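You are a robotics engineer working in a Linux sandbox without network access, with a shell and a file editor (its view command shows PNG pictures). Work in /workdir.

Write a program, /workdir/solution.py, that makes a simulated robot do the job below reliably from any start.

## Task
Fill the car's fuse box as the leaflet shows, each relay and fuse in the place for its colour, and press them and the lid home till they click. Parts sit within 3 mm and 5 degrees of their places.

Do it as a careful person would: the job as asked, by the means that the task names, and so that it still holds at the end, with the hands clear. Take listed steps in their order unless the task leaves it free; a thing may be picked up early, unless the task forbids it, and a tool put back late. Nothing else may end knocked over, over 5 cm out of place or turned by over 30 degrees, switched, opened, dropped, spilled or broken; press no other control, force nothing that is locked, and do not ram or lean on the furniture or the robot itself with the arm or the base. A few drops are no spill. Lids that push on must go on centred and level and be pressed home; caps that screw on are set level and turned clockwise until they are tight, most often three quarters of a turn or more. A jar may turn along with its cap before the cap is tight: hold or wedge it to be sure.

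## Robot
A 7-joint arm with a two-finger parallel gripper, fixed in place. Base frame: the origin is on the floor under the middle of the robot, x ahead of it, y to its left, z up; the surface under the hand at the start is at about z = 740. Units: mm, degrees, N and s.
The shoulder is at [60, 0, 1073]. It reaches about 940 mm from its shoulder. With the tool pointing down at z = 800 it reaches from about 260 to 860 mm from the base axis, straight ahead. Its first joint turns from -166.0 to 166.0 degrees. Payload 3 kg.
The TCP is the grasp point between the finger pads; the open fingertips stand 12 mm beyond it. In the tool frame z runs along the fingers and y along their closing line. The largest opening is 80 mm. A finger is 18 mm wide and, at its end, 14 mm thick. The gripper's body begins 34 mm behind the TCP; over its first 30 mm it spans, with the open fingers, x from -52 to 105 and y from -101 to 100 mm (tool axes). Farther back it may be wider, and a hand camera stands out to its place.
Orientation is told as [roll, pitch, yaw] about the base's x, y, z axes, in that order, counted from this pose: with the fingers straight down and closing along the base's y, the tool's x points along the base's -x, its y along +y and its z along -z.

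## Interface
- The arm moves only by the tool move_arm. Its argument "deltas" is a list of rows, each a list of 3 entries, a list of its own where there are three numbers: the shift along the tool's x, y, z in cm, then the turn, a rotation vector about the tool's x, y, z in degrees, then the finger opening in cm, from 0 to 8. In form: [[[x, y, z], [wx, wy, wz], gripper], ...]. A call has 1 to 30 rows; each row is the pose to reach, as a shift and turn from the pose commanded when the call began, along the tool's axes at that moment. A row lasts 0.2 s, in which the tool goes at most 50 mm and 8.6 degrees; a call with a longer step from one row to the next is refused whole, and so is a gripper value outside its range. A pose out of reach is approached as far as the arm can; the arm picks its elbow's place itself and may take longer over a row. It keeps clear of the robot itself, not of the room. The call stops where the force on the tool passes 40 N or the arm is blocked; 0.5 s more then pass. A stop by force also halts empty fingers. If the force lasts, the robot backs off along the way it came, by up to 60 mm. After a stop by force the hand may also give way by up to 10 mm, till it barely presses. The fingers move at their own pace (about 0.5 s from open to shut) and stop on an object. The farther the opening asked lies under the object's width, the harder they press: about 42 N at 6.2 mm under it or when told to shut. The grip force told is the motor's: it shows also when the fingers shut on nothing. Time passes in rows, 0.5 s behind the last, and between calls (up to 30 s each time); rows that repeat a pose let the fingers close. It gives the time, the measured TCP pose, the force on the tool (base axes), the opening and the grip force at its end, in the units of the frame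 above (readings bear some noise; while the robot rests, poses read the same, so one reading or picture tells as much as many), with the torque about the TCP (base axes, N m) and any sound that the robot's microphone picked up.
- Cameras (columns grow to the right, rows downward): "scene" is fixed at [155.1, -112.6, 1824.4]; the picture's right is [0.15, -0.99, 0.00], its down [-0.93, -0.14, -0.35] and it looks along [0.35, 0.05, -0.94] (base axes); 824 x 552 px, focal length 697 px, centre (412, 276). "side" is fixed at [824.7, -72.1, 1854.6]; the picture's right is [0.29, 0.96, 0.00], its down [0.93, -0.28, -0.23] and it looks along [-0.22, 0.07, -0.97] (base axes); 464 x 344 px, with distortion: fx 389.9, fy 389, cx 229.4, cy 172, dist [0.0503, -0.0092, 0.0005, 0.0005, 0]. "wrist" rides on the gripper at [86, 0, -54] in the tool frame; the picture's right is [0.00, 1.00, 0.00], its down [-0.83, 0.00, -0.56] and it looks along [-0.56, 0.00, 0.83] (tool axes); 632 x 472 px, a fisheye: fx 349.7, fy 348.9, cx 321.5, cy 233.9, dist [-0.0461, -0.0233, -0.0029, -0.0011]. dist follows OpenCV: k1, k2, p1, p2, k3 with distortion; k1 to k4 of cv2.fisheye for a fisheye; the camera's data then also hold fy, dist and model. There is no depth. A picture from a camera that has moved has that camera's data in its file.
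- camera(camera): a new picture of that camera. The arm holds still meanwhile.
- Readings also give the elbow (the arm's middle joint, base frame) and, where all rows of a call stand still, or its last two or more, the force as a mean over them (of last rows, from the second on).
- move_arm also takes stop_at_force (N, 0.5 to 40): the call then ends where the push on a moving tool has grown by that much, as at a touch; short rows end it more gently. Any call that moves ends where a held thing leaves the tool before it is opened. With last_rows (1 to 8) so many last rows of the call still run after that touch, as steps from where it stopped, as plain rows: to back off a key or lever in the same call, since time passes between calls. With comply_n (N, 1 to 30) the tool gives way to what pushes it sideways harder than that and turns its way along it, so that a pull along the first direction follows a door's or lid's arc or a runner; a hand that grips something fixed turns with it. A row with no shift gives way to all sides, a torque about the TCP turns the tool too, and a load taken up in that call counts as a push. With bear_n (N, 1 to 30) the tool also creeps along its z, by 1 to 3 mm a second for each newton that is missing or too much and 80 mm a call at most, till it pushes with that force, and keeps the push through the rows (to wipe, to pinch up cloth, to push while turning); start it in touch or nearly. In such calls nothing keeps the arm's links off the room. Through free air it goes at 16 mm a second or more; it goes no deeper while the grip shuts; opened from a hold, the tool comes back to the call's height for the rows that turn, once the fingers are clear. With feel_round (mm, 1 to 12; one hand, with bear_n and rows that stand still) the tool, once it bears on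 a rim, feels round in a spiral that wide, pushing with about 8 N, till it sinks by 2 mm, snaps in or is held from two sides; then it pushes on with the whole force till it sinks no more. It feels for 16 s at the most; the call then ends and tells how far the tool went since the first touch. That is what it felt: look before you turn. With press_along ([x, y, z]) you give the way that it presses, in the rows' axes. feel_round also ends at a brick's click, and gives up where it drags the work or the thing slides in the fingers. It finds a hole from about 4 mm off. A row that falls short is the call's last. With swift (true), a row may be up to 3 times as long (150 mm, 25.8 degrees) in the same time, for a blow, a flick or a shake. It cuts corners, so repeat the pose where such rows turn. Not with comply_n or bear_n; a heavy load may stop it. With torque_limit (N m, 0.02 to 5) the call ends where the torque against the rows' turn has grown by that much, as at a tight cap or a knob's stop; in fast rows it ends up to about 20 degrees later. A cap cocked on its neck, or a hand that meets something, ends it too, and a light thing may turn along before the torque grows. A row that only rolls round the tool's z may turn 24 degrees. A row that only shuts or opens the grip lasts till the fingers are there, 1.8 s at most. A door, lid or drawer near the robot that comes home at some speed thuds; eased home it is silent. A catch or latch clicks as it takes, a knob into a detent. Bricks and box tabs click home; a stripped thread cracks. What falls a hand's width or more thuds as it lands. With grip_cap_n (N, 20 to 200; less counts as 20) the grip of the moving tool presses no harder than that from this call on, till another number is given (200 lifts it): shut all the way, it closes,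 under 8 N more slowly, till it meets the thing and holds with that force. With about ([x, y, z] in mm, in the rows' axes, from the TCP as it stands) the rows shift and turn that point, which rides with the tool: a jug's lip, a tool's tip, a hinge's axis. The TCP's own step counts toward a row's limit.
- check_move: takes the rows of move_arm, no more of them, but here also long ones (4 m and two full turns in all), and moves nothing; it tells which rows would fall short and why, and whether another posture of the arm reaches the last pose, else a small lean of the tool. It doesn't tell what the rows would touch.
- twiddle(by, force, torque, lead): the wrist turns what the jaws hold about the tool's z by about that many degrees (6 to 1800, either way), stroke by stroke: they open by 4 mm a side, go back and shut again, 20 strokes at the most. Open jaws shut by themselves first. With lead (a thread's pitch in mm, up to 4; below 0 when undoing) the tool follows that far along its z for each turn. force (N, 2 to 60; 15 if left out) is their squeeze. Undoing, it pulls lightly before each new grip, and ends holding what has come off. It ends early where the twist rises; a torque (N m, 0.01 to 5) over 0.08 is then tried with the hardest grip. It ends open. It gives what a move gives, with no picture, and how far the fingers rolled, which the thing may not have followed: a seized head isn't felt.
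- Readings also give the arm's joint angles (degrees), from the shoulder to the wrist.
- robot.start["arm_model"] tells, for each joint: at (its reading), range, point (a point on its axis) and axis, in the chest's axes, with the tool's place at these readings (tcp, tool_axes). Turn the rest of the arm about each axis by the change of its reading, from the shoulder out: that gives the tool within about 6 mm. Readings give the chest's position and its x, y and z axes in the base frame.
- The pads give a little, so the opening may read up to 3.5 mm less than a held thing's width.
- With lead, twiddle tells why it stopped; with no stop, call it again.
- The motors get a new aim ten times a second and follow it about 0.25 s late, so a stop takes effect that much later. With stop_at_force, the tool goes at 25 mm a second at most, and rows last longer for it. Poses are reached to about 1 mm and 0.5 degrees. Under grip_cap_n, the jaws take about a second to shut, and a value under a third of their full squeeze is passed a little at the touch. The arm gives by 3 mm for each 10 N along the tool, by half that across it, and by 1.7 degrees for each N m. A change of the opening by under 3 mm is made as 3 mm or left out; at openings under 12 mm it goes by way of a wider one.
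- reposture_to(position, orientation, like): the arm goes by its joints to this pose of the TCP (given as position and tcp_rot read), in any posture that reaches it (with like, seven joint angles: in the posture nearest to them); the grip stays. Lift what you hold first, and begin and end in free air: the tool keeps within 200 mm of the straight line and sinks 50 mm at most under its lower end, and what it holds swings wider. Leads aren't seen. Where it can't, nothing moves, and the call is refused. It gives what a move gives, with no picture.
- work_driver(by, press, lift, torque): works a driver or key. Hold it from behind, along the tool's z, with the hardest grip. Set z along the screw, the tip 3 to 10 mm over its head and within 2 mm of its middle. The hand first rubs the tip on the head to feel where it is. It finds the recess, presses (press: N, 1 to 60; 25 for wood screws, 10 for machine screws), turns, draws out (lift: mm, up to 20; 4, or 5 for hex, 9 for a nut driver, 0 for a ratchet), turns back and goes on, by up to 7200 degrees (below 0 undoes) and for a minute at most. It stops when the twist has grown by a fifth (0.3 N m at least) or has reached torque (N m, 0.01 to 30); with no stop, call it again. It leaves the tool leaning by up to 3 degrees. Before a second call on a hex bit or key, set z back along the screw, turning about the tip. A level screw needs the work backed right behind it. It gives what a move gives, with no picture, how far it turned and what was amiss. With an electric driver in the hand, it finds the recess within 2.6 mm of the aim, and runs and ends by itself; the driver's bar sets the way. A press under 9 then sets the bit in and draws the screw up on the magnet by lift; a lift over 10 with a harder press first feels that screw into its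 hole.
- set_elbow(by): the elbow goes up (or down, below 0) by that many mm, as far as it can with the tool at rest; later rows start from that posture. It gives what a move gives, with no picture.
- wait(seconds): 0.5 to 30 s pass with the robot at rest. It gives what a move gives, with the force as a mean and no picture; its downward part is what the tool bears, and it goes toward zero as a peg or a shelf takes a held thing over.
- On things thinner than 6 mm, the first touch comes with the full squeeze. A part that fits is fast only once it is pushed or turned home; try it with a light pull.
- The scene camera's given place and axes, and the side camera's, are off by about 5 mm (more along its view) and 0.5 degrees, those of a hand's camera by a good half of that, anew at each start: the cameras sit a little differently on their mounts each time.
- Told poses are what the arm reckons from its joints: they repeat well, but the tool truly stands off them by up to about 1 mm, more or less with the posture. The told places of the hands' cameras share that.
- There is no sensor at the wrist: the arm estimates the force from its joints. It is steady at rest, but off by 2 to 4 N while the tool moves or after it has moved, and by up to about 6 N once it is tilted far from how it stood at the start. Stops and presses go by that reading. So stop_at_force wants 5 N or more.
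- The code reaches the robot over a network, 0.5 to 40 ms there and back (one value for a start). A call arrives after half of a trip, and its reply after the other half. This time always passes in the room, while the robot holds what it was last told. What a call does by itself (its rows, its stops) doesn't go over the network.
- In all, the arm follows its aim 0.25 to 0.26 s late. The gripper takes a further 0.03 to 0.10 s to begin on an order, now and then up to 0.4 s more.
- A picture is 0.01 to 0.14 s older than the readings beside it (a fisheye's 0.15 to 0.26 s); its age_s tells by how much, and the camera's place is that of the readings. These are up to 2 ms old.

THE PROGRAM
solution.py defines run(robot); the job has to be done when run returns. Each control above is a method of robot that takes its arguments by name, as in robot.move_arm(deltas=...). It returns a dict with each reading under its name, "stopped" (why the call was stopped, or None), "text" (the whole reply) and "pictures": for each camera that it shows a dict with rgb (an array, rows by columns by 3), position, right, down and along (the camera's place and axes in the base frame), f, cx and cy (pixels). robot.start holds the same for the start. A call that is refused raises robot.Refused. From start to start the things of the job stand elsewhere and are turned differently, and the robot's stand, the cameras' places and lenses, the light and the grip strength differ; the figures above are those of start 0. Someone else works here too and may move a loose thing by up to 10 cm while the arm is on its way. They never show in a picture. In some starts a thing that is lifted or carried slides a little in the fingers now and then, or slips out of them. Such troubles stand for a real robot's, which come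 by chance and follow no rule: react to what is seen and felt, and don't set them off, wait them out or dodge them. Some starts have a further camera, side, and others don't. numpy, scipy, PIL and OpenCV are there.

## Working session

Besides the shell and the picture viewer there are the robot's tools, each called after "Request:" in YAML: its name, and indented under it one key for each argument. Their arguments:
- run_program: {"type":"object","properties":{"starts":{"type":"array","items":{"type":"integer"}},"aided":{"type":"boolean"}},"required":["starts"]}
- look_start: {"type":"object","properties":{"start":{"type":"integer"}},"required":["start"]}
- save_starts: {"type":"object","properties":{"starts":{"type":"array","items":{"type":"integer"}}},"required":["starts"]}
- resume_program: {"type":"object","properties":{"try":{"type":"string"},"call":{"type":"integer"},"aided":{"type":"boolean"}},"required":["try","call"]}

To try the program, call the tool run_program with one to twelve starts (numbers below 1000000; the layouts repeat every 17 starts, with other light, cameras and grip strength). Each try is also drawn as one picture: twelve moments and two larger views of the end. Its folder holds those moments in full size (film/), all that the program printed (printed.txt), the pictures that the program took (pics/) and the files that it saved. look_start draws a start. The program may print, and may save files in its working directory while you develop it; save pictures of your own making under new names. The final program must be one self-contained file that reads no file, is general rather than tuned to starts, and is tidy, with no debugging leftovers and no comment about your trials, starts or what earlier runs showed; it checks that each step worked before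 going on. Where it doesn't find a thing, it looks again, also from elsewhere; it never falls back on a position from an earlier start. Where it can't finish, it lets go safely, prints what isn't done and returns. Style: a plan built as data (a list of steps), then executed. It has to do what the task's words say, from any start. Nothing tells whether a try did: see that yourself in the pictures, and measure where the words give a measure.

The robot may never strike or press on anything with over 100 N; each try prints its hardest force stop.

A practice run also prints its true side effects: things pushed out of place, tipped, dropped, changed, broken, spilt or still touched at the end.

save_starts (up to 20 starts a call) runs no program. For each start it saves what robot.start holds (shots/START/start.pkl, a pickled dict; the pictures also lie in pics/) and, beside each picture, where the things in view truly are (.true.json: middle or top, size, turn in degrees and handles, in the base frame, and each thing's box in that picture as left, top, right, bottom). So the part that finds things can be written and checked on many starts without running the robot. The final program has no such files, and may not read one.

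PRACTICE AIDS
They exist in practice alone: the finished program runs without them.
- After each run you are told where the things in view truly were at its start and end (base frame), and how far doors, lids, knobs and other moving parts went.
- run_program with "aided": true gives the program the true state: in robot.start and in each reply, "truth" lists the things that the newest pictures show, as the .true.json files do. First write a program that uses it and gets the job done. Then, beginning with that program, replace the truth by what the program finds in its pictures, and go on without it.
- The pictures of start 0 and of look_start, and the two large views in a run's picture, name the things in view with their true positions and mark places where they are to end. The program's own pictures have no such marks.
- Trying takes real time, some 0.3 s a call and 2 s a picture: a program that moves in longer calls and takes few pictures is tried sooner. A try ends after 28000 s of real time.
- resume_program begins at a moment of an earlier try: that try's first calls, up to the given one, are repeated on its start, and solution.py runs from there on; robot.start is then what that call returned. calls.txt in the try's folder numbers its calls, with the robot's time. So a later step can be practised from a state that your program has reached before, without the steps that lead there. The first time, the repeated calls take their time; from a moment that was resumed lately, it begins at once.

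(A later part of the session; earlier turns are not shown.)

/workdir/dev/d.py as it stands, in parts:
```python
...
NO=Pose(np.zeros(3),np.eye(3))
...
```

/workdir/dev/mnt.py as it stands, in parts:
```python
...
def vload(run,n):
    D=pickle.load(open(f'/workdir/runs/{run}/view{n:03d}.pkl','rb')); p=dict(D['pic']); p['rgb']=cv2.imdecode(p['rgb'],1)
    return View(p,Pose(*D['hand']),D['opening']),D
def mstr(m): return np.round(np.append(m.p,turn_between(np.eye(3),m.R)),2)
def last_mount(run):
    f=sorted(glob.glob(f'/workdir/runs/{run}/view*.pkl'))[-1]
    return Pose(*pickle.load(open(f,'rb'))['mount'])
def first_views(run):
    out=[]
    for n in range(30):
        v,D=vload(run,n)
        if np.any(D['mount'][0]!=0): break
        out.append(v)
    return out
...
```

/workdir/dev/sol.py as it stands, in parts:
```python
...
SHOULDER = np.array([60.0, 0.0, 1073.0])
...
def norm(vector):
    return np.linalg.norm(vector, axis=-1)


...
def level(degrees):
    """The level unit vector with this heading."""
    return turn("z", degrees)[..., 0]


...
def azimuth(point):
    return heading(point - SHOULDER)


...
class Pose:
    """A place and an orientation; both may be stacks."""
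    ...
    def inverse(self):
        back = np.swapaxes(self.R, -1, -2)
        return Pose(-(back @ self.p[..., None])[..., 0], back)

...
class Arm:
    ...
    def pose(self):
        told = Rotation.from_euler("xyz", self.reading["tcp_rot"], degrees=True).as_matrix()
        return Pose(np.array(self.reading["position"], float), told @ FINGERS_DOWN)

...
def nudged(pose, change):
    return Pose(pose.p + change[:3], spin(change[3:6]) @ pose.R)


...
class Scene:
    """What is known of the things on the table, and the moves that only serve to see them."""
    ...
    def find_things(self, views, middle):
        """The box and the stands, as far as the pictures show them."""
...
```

View /workdir/v/a.png

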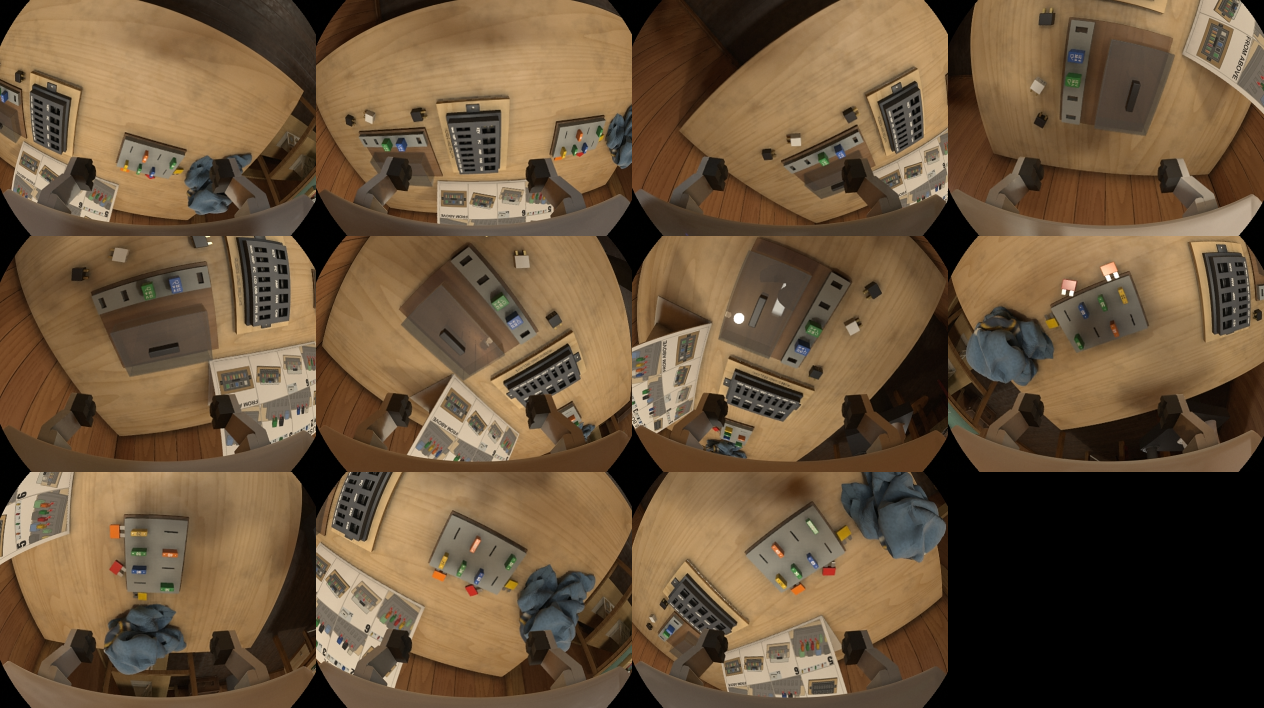

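```bash
cd /workdir; nproc; export OMP_NUM_THREADS=1 OPENBLAS_NUM_THREADS=1; mkdir -p data/mnt; cat > dev/mnt_make.py <<'EOF'
from mnt import *
from multiprocessing import Pool
cv2.setNumThreads(1)
RUNS=[os.path.basename(r) for p in ('034*','035*','051*','053*') for r in sorted(glob.glob('/workdir/runs/'+p)) if len(glob.glob(r+'/view*.pkl'))>60]
def case(i):
    run=RUNS[i%len(RUNS)]; rng=np.random.default_rng(i)
    true=last_mount(run); V=first_views(run)
    k=(1.0,1.6,2.2)[i%3]
    err=true if (i<len(RUNS) and '123456' in run) else nudged(NO,k*rng.normal(size=6)*[2,2,3.2,.25,.25,.25])
    for v in V: v.told=v.told@true@err.inverse(); v.camera=v.told
    T={k:Pose(*p) for k,p in vload(run,len(V)+ (0 if '123456' not in run else 70))[1]['things'].items()}
    return run,V,err,T
def make(i):
    run,V,err,T=case(i)
    if len(V)!=11 or not T: return None
    sc=Scene(None,[]); t=time.time()
    found=sc.find_things(V[:3],SHOULDER+580*level(azimuth(V[1].hand.p)))
    pickle.dump({k:(th.pose.p,th.pose.R) for k,th in found.items()},open(f'/workdir/data/mnt/{i}.pkl','wb'))
    return i,run,len(found),[round(float(norm(th.pose.p-T[k].p))) for k,th in found.items()],mstr(err)
if __name__=='__main__':
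    print(len(RUNS))
    with Pool(os.cpu_count()) as p: R=[r for r in p.map(make,range(4*len(RUNS)),1) if r]
    print(len(R))
    for r in R:
        if r[2]<3 or max(r[3])>22: print(r)
EOF
cd dev; time python3 mnt_make.py 2>&1 | grep -v "^found" | tail -30
```

```text
2
30
116
(7, '035_start1007', 3, [4, 511, 156], array([ 0.  ,  0.96, -1.4 , -0.36, -0.18, -0.4 ]))
(8, '035_start1008', 3, [19, 20, 150], array([-7.65, -5.88, -9.58, -0.19, -1.27, -0.1 ]))
(14, '035_start1014', 2, [11, 9], array([  3.06,  -4.31, -11.08,  -1.61,  -0.19,   0.69]))
(26, '051_start2010', 3, [69, 31, 28], array([ -8.47, -13.28,   8.13,   0.86,   0.73,  -0.24]))
(35, '034_start1005', 3, [1, 527, 346], array([-5.01,  3.39,  8.1 ,  0.4 ,  0.8 ,  0.  ]))
(38, '035_start1008', 3, [8, 12, 149], array([6.36, 0.61, 1.9 , 0.48, 0.25, 0.84]))
(47, '051_start2001', 3, [16, 25, 22], array([ -2.93,   0.43, -13.37,  -1.07,  -0.78,  -0.44]))
(56, '051_start2010', 3, [5, 659, 9], array([-3.74,  1.42, 12.59,  0.48,  0.2 ,  0.82]))
(58, '051_start2012', 3, [34, 10, 14], array([ -1.84,   0.29, -10.81,  -0.56,  -0.3 ,  -0.09]))
(92, '034_start1002', 2, [206, 19], array([-10.75,  -4.45,  -9.5 ,  -0.74,  -0.23,   0.61]))
(97, '035_start1007', 2, [11, 506], array([-0.83,  3.71, -2.18, -0.39, -0.51, -0.37]))
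(113, '051_start2007', 3, [13, 28, 18], array([ 7.01,  2.32, -0.42, -1.23,  0.54,  1.35]))
(116, '051_start2010', 3, [9, 655, 12], array([-2.85,  0.14,  6.79, -0.92, -0.06,  0.72]))
real	2m14.590s
user	4m18.104s
sys	0m6.285s
```

```bash
cd /workdir; cmp solution.py dev/final_039.py && echo same; wc -l solution.py src/*.py; ls dev | head -80
```

```text
same
  2371 solution.py
    10 src/00_head.py
   134 src/10_geometry.py
   172 src/20_arm.py
    78 src/30_camera.py
   157 src/40_fit.py
   123 src/45_things.py
   201 src/50_parts.py
   229 src/55_survey.py
   100 src/60_space.py
   359 src/65_plans.py
   329 src/70_scene.py
   493 src/80_job.py
  4756 total
__pycache__
build.py
chaos.py
chaoslid.py
check_end.py
clut.py
collect.py
d.py
dragtest.py
ed.py
exp1.py
final.py
final_039.py
held.py
hooks.py
jamtest.py
lg.sh
lib.py
log.txt
mkworld.py
mnt.py
mnt_make.py
mode.py
mont.py
presses.py
sheet.py
sheet2.py
sol.py
src_before_tidy
sum.sh
t1.py
t10.py
t11.py
t12.py
t13.py
t14.py
t15.py
t16.py
t17.py
t18.py
t19.py
t2.py
t20.py
t21.py
t22.py
t23.py
t24.py
t25.py
t26.py
t27.py
t28.py
t3.py
t30.py
t31.py
t32.py
t33.py
t34.py
t35.py
t36.py
t4.py
t40.py
t41.py
t42.py
t43.py
t44.py
t45.py
t46.py
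t5.py
t6.py
t7.py
t8.py
t9.py
wmap.py
```

```bash
cd /workdir; cat src/40_fit.py; cat src/70_scene.py
```

```text
# ---------------------------------------------------------------- fitting shapes to edges

RANDOM = np.random.default_rng(0)


class Shape:
    """A rigid thing as blocks and flat markings, with points along its edges."""

    def __init__(self, blocks, marks=(), step=4.0, opaque=None, holes=()):
        self.blocks = blocks
        self.holes = np.array(holes, float).reshape(-1, 3)
        self.opaque = blocks if opaque is None else opaque
        edges = []
        for low, high in [*blocks, *marks]:
            flat = high[2] == low[2]
            for axis in range(2 if flat else 3):
                a, b = [k for k in range(3) if k != axis]
                for side_a, side_b in product((-1, 1), (1,) if flat else (-1, 1)):
                    length = high[axis] - low[axis]
                    count = int(round((length - 2) / step)) if length > 3.5 else 0
                    for along in (np.arange(count) + 0.5) / max(count, 1) * (length - 2) + 1:
                        point = np.empty(3)
                        point[axis] = low[axis] + along
                        point[a], point[b] = (high if side_a > 0 else low)[a], (high if side_b > 0 else low)[b]
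                        faces = np.eye(3)[[a, b]] * [[side_a], [side_b]]
                        edges.append((point, np.eye(3)[axis], faces[[1, 1]] if flat else faces))
        self.points, self.tangents, self.faces = (np.array(column) for column in zip(*edges))
        self.radius = norm(self.points[:, :2]).max()

    def visible(self, eye):
        """Which edge points an eye at this place in the shape's own frame sees."""
        rays = eye - self.points
        facing = np.einsum("nfk,nk->nf", self.faces, unit(rays))
        seen = facing.max(axis=1) > 0.05
        for low, high in self.opaque:
            seen &= ~np.isfinite(entry(self.points, rays, low + 0.2, high - 0.2))
        return seen


def find_edges(view, pixels, normals, span):
    """Offset along each normal to the best edge within span pixels, and how clear that edge is."""
    offsets = np.arange(-span - 1, span + 1.01, 0.5)
    sideways = normals[:, ::-1] * [1, -1]
    spots = (pixels[:, None, None] + offsets[:, None, None] * normals[:, None, None]
             + np.array([-1.5, 0, 1.5])[:, None] * sideways[:, None, None])
    profile = sample(view.smooth, spots).mean(axis=2)
    slope = norm(profile[:, 2:] - profile[:, :-2])
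    contrast = slope / (norm(profile[:, 1:-1]) + 60)
    before, middle, after, offsets = slope[:, :-2], slope[:, 1:-1], slope[:, 2:], offsets[2:-2]
    clarity = (1 - np.exp(-contrast[:, 1:-1] / 0.04)) * ((middle >= before) & (middle > after))
    best = np.argmax(clarity * np.exp(-0.5 * (offsets / (0.7 * span)) ** 2), axis=1)
    pick = np.arange(len(pixels)), best
    shift = (after - before)[pick] / (4 * np.maximum((2 * middle - before - after)[pick], 1e-3))
    return offsets[best] + np.clip(shift, -0.25, 0.25), clarity[pick]


@dataclass
class Match:
    """Edge points of a shape paired with the edges found for them in one picture."""
    view: View
    index: np.ndarray
    points: np.ndarray
    targets: np.ndarray
    normals: np.ndarray
    clarity: np.ndarray
    scale: np.ndarray

    def misses(self, pose, camera=None):
        return dot(self.view.project(pose.apply(self.points), camera) - self.targets, self.normals)


def match_edges(shape, pose, view, span, obstacles=()):
    """Pair the visible edge points with edges of the picture up to span millimetres away."""
    index = np.flatnonzero(shape.visible(pose.inverse().apply(view.camera.p)))
    points = pose.apply(shape.points[index])
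    pixels = view.project(points)
    along = view.project(points + shape.tangents[index] @ pose.R.T) - pixels
    scale = view.focal[0] / norm(points - view.camera.p)
    keep = (sample(view.clear, pixels) > 0) & (norm(along) > 0.35 * scale) if len(index) else index
    for thing in obstacles:
        keep &= ~thing.hides(points, view.camera.p)
    if np.sum(keep) < 4:
        return None
    index, pixels, scale, normals = index[keep], pixels[keep], scale[keep], unit(along[keep][:, ::-1] * [1, -1])
    offsets, clarity = find_edges(view, pixels, normals, np.ceil(max(2.0, span * np.median(scale))))
    return Match(view, index, shape.points[index], pixels + offsets[:, None] * normals, normals, clarity, scale)


def nudged(pose, change):
    return Pose(pose.p + change[:3], spin(change[3:6]) @ pose.R)


def solve(misses, weights, freedom, softness, rounds=4):
    """Robust least squares for a change whose entries are expected to be of the size of freedom."""
    free = np.flatnonzero(freedom)
    change, base = np.zeros(len(freedom)), misses(np.zeros(len(freedom)))
    jacobian = np.stack([(misses(0.05 * np.eye(len(freedom))[k]) - base) / 0.05 for k in free], axis=1)
    for _ in range(rounds):
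        rest = base + jacobian @ change[free]
        weighted = jacobian.T * (weights / (1 + (rest / softness) ** 2) ** 2)
        change[free] = -np.linalg.solve(weighted @ jacobian + np.diag(freedom[free] ** -2.0), weighted @ base)
    return change


ON_TABLE = np.array([3.0, 3.0, 0, 0, 0, 2.0])
ANYHOW = np.array([2.0, 2.0, 2.0, 5.0, 5.0, 5.0])


def fit_shape(shape, pose, views, freedom, spans=(5, 3, 2, 1.2), obstacles=()):
    """Refine a pose on the edges in some views; also gives the share of edges that were found."""
    quality = 0.0
    for span in spans:
        matches = [m for m in (match_edges(shape, pose, view, span, obstacles) for view in views) if m]
        if not matches:
            return pose, 0.0
        clarity = np.concatenate([m.clarity for m in matches])
        softness = np.concatenate([np.maximum(0.9, 0.7 * span * m.scale) for m in matches])
        pose = nudged(pose, solve(lambda c: np.concatenate([m.misses(nudged(pose, c)) for m in matches]),
                                  clarity, freedom, softness))
        rest = np.concatenate([m.misses(pose) / np.maximum(0.7, 0.5 * m.scale) for m in matches])
        quality = np.sum(clarity * np.exp(-0.5 * rest ** 2)) / (len(rest) + 10)
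    return pose, quality


def climb(score, poses, rounds, spread, swing, tries=12):
    """Improve each pose by ever smaller random steps, of swing degrees to the millimetre; the best comes first."""
    count = len(poses.p)
    for size in spread * 0.8 ** np.arange(rounds):
        steps = RANDOM.normal(size=(count, tries, 6)) * size * RANDOM.choice([0.4, 1.0], (count, tries, 1))
        steps[:, 0] = 0
        trials = Pose((poses.p[:, None] + steps[..., :3]).reshape(-1, 3),
                      spin(swing * steps[..., 3:].reshape(-1, 3)) @ np.repeat(poses.R, tries, axis=0))
        scores = score(trials).reshape(count, tries)
        poses = trials[np.arange(count) * tries + scores.argmax(axis=1)]
    return poses[np.argsort(-scores.max(axis=1))]


def fit_mount(things, views, mount, spans=(7, 5, 3.5, 2.5, 1.8, 1.2)):
    """How the hand camera sits off its told place, from things that stand on the table."""
    freedom = np.concatenate([[1, 1, 1, 0.2, 0.2, 0.2]] + [ON_TABLE] * len(things))
    for span in spans:
        matches = [(k, m) for k, thing in enumerate(things) for view in views
                   if (m := match_edges(thing.shape, thing.pose, view, span))]

        def misses(change):
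            trial = nudged(mount, change)
            poses = [nudged(thing.pose, change[6 * k + 6:]) for k, thing in enumerate(things)]
            return np.concatenate([m.misses(poses[k], m.view.told @ trial) for k, m in matches])

        best = solve(misses, np.concatenate([m.clarity for _, m in matches]), freedom,
                     np.concatenate([np.maximum(0.9, 0.7 * span * m.scale) for _, m in matches]))
        mount = nudged(mount, best)
        for k, thing in enumerate(things):
            thing.pose = nudged(thing.pose, best[6 * k + 6:])
        for view in views:
            view.camera = view.told @ mount
    return mount
# ---------------------------------------------------------------- keeping track of the table

SURVEY = ((480, (-28, 0, 28)), (680, (36, 12, -12, -36)), (400, (-55, -25, 25, 55)))


class Scene:
    """What is known of the things on the table, and the moves that only serve to see them."""

    def __init__(self, arm, parts):
        self.arm = arm
        self.parts = parts
        self.seated = {}
        self.things = {}
        self.mount = Pose(np.zeros(3), np.eye(3))
        self.wood = self.around = None
        self.held = self.in_hand = None
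        self.failures = []
        self.barren = []
        self.berth = 14.0
        self.asides = cycle((0, 40, -40))

    @property
    def box(self):
        return self.things["box"]

    @property
    def lid(self):
        return self.things["lid"]

    @property
    def standing(self):
        return [thing for thing in self.things.values() if thing is not self.held]

    @property
    def supports(self):
        """Whatever a loose part may lie on or hide behind."""
        return self.standing + [Thing(part.name, part.kind.body, self.box.pose @ seat)
                                for part, seat in self.seated.items()]

    @property
    def loose(self):
        return [part for part in self.parts if part not in self.seated and part is not self.held]

    def relief(self, without=None):
        for part, seat in self.seated.items():
            part.pose = self.box.pose @ seat
        return Relief(self.around, [item for item in list(self.things.values()) + self.parts
                                    if item not in (without, self.held) and item.pose is not None])

    def load(self):
        """Points of the held thing in the tool frame."""
        if self.held is None:
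            return np.zeros((0, 3))
        return self.in_hand.apply(np.vstack([surface(low, high, 20) for low, high in self.held.blocks]))

    def move(self, poses, **options):
        if not self.arm.follow(poses, **options):
            raise Setback(f"the arm stopped on its way ({self.arm.reading['stopped'] or 'out of reach'})")
        if self.held is not None and self.arm.width < 5:
            raise Setback(f"the {self.held.name} has slipped out")

    @contextmanager
    def trying(self, hand):
        """Shun this pose of the hand from now on if the moves with it go wrong."""
        try:
            yield
        except Setback:
            self.failures.append(hand)
            raise

    def travel(self, goal, relief=None):
        """Swing over to the goal, as high above the things and as far from the walls as need be."""
        arm = self.arm
        path = sweep(arm.aim, goal)
        if self.around is not None:
            relief = relief or self.relief()
            gaps = self.around.wall_gaps(relief.bulk(path, arm.width, self.load()))
            for outward, gap in zip(self.around.outward, gaps.T):
                path = path.shifted(-ramp(np.maximum(0, self.berth + 14 - gap), 14)[:, None] * outward)
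            lack = np.maximum(0, self.berth - relief.room(relief.bulk(path, arm.width, self.load())))
            path = path.shifted((ramp(path.p[:, 2] + lack, 14) - path.p[:, 2])[:, None] * UP)
        path = within_reach(path)
        poses = straight(arm.aim, path[0], 18) if norm(path.p[0] - arm.aim.p) > 0.5 else []
        for k in range(1, len(path.p)):
            poses += straight(path[k - 1], path[k], 46)
        if norm(path.p[-1] - goal.p) > 0.1:
            poses += straight(path[-1], goal, 12)
        arm.raise_elbow()
        try:
            with self.trying(goal):
                self.move(poses)
        except Setback:
            self.berth = min(self.berth + 12, 50)
            raise
        arm.raise_elbow()

    def look(self):
        self.move([self.arm.aim])
        view = View(self.arm.robot.camera(camera="wrist")["pictures"]["wrist"], self.arm.pose, self.arm.width)
        view.camera = view.told @ self.mount
        return view

    def look_down(self, place, yaw):
        """A picture from high above with this place of the table near its middle."""
        goal = within_reach(Pose(np.append((place - 50 * level(yaw))[:2], 1030.0), hand_turn(yaw)))
        if self.arm.aim.p[2] < 1000 and self.around is None:
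            self.move(straight(self.arm.aim, within_reach(Pose(np.append(self.arm.aim.p[:2], 1030.0), self.arm.aim.R))))
        if self.around is not None:
            goal = goal.shifted(-np.maximum(0, 40 - self.around.wall_gaps(Relief.body(goal))) @ self.around.outward)
        self.travel(goal)
        return self.look()

    def look_close(self, target, hands, height=170.0):
        """A picture of the target from nearby, from another side than these hands see it from."""
        relief = self.relief()
        goal = plan_view(target, self.arm.aim, relief, self.arm.width, self.load(), self.standing,
                         [hand.apply(CAMERA_ON_HAND) for hand in hands], height, self.failures)
        if goal is None:
            return self.look_down(target, azimuth(target))
        self.travel(goal, relief)
        return self.look()

    def first_bearing(self):
        """The direction in which to look for the box."""
        if "box" in self.things:
            return azimuth(self.box.pose.p)
        bearing = azimuth(self.arm.aim.p)
        views = [View(self.arm.robot.camera(camera="scene")["pictures"]["scene"])]
        pose, quality = search_shape(BOX, views, SHOULDER + 450 * level(bearing), 560)
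        return azimuth(pose.p) if quality > 0.4 else bearing

    def find_things(self, views, middle):
        """The box and the stands, as far as the pictures show them."""
        found = {}
        for name, shape, needed in FIXTURES:
            pose, quality = search_shape(shape, views, middle, 600, list(found.values()))
            if name in self.things and (pose is None or norm(pose.p - self.things[name].pose.p) > 140):
                near = search_shape(shape, views, self.things[name].pose.p, 140, list(found.values()))
                pose, quality = near if near[1] + 0.25 > quality else (pose, quality)
            log("found", name, pose and pose.p, pose and pose.yaw, quality)
            if quality > needed:
                found[name] = Thing(name, shape, pose)
        return found

    def find_lid(self, views, fixtures, needed):
        """The lid if it stands level anywhere, or leans on something near its last place."""
        around = Surroundings(views, self.wood, fixtures)
        fits = [search_shape(LID, views, fixtures[0].pose.p, 650, fixtures, self.wood, around)]
        if fits[0][1] < 0.45 and "lid" in self.things:
            for _ in range(3):
                views.append(self.look_close(self.lid.pose.p, [view.hand for view in views[-2:]], 280.0))
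            fits.append(search_leaning_lid(self.lid.pose, views, fixtures, Relief(around, fixtures)))
        pose, quality = max(fits, key=lambda fit: fit[1])
        log("found lid", pose and pose.p, pose and pose.yaw, pose and pose.R[2], [round(q, 2) for _, q in fits])
        return Thing("lid", LID, pose) if quality > needed else None

    def survey(self):
        """Look over the whole table afresh."""
        if self.held is None:
            self.arm.grip(80)
        bearing, aside = self.first_bearing(), next(self.asides)
        rounds = [[SHOULDER + r * level(bearing + swing) for swing in swings] for r, swings in SURVEY]
        views, found = [], {}

        def look_round():
            places = sorted(rounds.pop(0), key=azimuth, reverse=bool(azimuth(self.arm.aim.p) > bearing))
            views.extend([self.look_down(place, azimuth(place) + aside) for place in places])

        while rounds and len(found) < len(FIXTURES):
            look_round()
            found = self.find_things(views, SHOULDER + 580 * level(bearing))
        if "box" not in found:
            raise Missing("the box is nowhere to be seen")
        fixtures, middle = list(found.values()), found["box"].pose.p
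        stands = sorted((thing.pose.p for thing in fixtures[1:]), key=lambda place: norm(place - self.arm.aim.p))
        for place, swings in zip(stands, ((-55, 10, 75, 140), (140, 75, 10, -55))):
            views += [self.look_down(place, azimuth(place) + swing + aside / 2) for swing in swings]
        self.mount = fit_mount(fixtures, views, self.mount)
        box = found["box"]
        ways_round = [flat_pose(*box.pose.p[:2], box.pose.yaw + flip) for flip in (0, 180)]
        box.pose, _ = max((fit_shape(BOX, pose, views, ON_TABLE) for pose in ways_round), key=lambda fit: fit[1])
        log("box", box.pose.yaw, [round(fit_shape(BOX, pose, views, ON_TABLE)[1], 2) for pose in ways_round])
        self.mount = fit_mount(fixtures, views, self.mount, (2.5, 1.8, 1.2))
        self.wood = wood_colour(views, middle)
        while not (lid := self.find_lid(views, fixtures, 0.45 if rounds else 0.3)):
            if not rounds:
                raise Missing("the lid is nowhere to be seen")
            look_round()
        self.things = {**found, "lid": lid}
        self.around = Surroundings(views, self.wood, self.standing)
        for part in self.loose:
            part.pose, part.score = None, 0.0
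        self.search(self.loose, views, middle, 620)
        if missing := [part for part in self.loose if part.score < CREDIBLE]:
            while rounds:
                look_round()
            for thing in 2 * self.standing:
                views.append(self.look_close(thing.pose.p + 50 * UP, [view.hand for view in views], 200.0))
            self.search(missing, views, middle, 620)

    def search(self, wanted, views, middle, radius):
        """Find these parts in the pictures, and look closer at those that stay in doubt."""
        for closer in (True, True, False):
            known = [part for part in self.parts if part.pose is not None and part not in wanted + [self.held]]
            for part in wanted:
                part.pose, part.score = None, 0.0
            find_parts(wanted, known, views, middle, radius, self.wood, self.supports, self.around, self.barren)
            log("search", [(part.name, part.pose and part.pose.p.round(), round(part.score, 2)) for part in wanted])
            wanted = [part for part in wanted if part.score < SURE]
            doubted = [part.pose.p for part in wanted if part.pose is not None]
            if not closer or not doubted:
                break
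            for place in doubted:
                views.append(self.look_close(place, [view.hand for view in views]))

    def check_things(self, views, place):
        """Follow small shifts of the things near this place; a setback if one has gone."""
        for thing in self.standing:
            if norm((thing.pose.p - place)[:2]) < 230:
                others = [other for other in self.standing if other is not thing]
                matches = [match_edges(thing.shape, thing.pose, view, 1, others) for view in views]
                seen = sum(len(match.index) for match in matches if match)
                if seen > 60:
                    pose, quality = fit_shape(thing.shape, thing.pose, views, ON_TABLE, (4, 2, 1.2), others)
                    log("check", thing.name, seen, quality, pose.p - thing.pose.p, wrap(pose.yaw - thing.pose.yaw))
                    if quality < 0.24:
                        raise Moved(f"the {thing.name} is not where it was")
                    thing.pose = pose

    def stand_has_risen(self, part, rise):
        """Whether a stand that was under the part fits a new picture better so risen than in its place."""
        outline = part.pose.apply(part.kind.corners)
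        for thing in self.standing:
            if thing is not self.lid and ground(outline, [thing]).max() > TABLE:
                views = [self.look()]
                _, in_place = fit_shape(thing.shape, thing.pose, views, ON_TABLE, (4, 2, 1.2))
                _, risen = fit_shape(thing.shape, thing.pose.shifted(rise), views, ANYHOW, (8, 5, 3, 2, 1.2))
                log("risen?", thing.name, in_place, risen)
                if risen > in_place + 0.12:
                    return True
        return False

    def measure(self, part, views):
        """Fit the part anew in close pictures; False if they do not show it where it was."""
        search = PartSearch(part.kind, part.colour, part.pose.p, views, self.wood, self.supports)
        pose, quality = search.track(part.pose)
        log("measure", part.name, len(search.views), quality, pose.p, pose.p - part.pose.p, pose.R[2])
        if quality < 0.45:
            return False
        part.pose = pose
        return True

    def hunt(self, part):
        """Look for a part round the place where it last was."""
        place, views = part.pose.p, []
        for _ in range(4):
            views.append(self.look_close(place, [view.hand for view in views], 260.0))
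        self.check_things(views, place)
        self.search([part], views, place, 190)
        if part.score < CREDIBLE:
            self.barren.append((part.name, place))
            raise Moved(f"the {part.name} is not near its last place")

    def locate(self, part, views):
        """Bring the part and its neighbours up to date with close pictures; a setback if it has gone."""
        place = part.pose.p
        self.check_things(views, place)
        if not self.measure(part, views):
            self.hunt(part)
            if norm(part.pose.p - place) > 5:
                raise Setback(f"the {part.name} was not where it had been")
        for other in self.loose:
            if other is not part and other.pose is not None and norm(other.pose.p - place) < 60:
                self.measure(other, views)

    def fit_held(self, view):
        """The held thing's pose in the fingers, and how much better it fits than the pose known so far."""
        seen = copy(view)
        seen.camera = view.hand.inverse() @ view.camera
        seen.clear = np.ones_like(view.clear)
        fingers = Thing("hand", Shape(hand_blocks(view.opening + 1.5), step=40), Pose(np.zeros(3), np.eye(3)))
        item, known = self.held, self.in_hand
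        freedom = np.array([1.0, 0.5, 1.0, 1.0, 3.0, 1.0])
        if item is self.lid:
            guesses = [known.shifted(-slide * view.hand.R[2]) for slide in (0, -3.5, 3.5, 7, 10.5)]
            fits = [fit_shape(LID, guess, [seen], freedom, (4, 3, 2, 1.2), [fingers]) for guess in guesses]
            pose, _ = max(fits, key=lambda fit: fit[1] - 0.006 * norm(fit[0].p - known.p))
            log("  held lid", _, pose.p, pose.p - known.p, turn_between(known.R, pose.R))
            return pose, 0.0
        patch, ray = Patch(seen, known.p, item.colour, self.wood, []), unit(known.p - seen.camera.p)
        depth, across, y, tilt = choices(depth=np.arange(-6, 10.1, 2), across=np.arange(-10, 10.1, 0.7),
                                         y=np.arange(-1.5, 1.6, 0.5), tilt=np.arange(-32, 33, 4))
        trials = Pose(known.p + np.stack([depth, y, across], axis=1) @ [ray, [0, 1, 0], np.cross(ray, [0, 1, 0])],
                      turn("y", tilt) @ known.R)
        scores = patch.score(item.kind, trials, 0) / item.kind.outline - 0.006 * np.abs(across) - 0.002 * np.abs(tilt)
        groups = [(depth == 0) & (np.abs(across) < 1.5) & (tilt == 0)] + [depth == value for value in np.unique(depth)]
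        fits = [fit_shape(item.shape, trials[np.argmax(scores - ~group)], [seen], freedom, (1.2, 0.8), [fingers])
                for group in groups]
        merits = [quality - 0.012 * norm(pose.p - known.p) - 0.003 * norm(turn_between(known.R, pose.R))
                  for pose, quality in fits]
        best = int(np.argmax(merits))
        log("  held", item.name, fits[best][1], fits[best][0].p, fits[best][0].p - known.p, Rotation.from_matrix(fits[best][0].R @ known.R.T).as_rotvec(degrees=True), merits[best] - merits[0])
        return fits[best][0], merits[best] - merits[0]

    def has_slid(self, view):
        """Whether the held part has clearly left its known pose; depth alone is too uncertain to count."""
        pose, gain = self.fit_held(view)
        across = norm(np.cross(pose.p - self.in_hand.p, unit(self.in_hand.p - CAMERA_ON_HAND)))
        return gain > 0.1 and (across > 1.2 or norm(turn_between(self.in_hand.R, pose.R)) > 4)

    def measure_held(self):
        view = self.look()
        self.in_hand, _ = self.fit_held(view)
        self.held.pose = view.hand @ self.in_hand
        return view

    def inspect(self, hand):
        """Measure the held part against the bare table, close to this pose of the hand."""
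        relief = self.relief()
        self.travel(plan_backdrop(hand, self.in_hand.p, relief, self.arm.width, self.load()) or hand, relief)
        self.measure_held()

    def sight_box(self, view):
        """The box's pose as this one picture shows it, so that the camera's own errors cancel."""
        self.check_things([view], self.box.pose.p)
        hiding = list(self.seated) + [self.held] * (self.held is not None)
        pose, _ = fit_shape(BOX, self.box.pose, [view], np.array([2, 2, 2, 0.3, 0.3, 1]), (2, 1.2, 0.8), hiding)
        log("  box", _, pose.p - self.box.pose.p, turn_between(self.box.pose.R, pose.R))
        return pose
```

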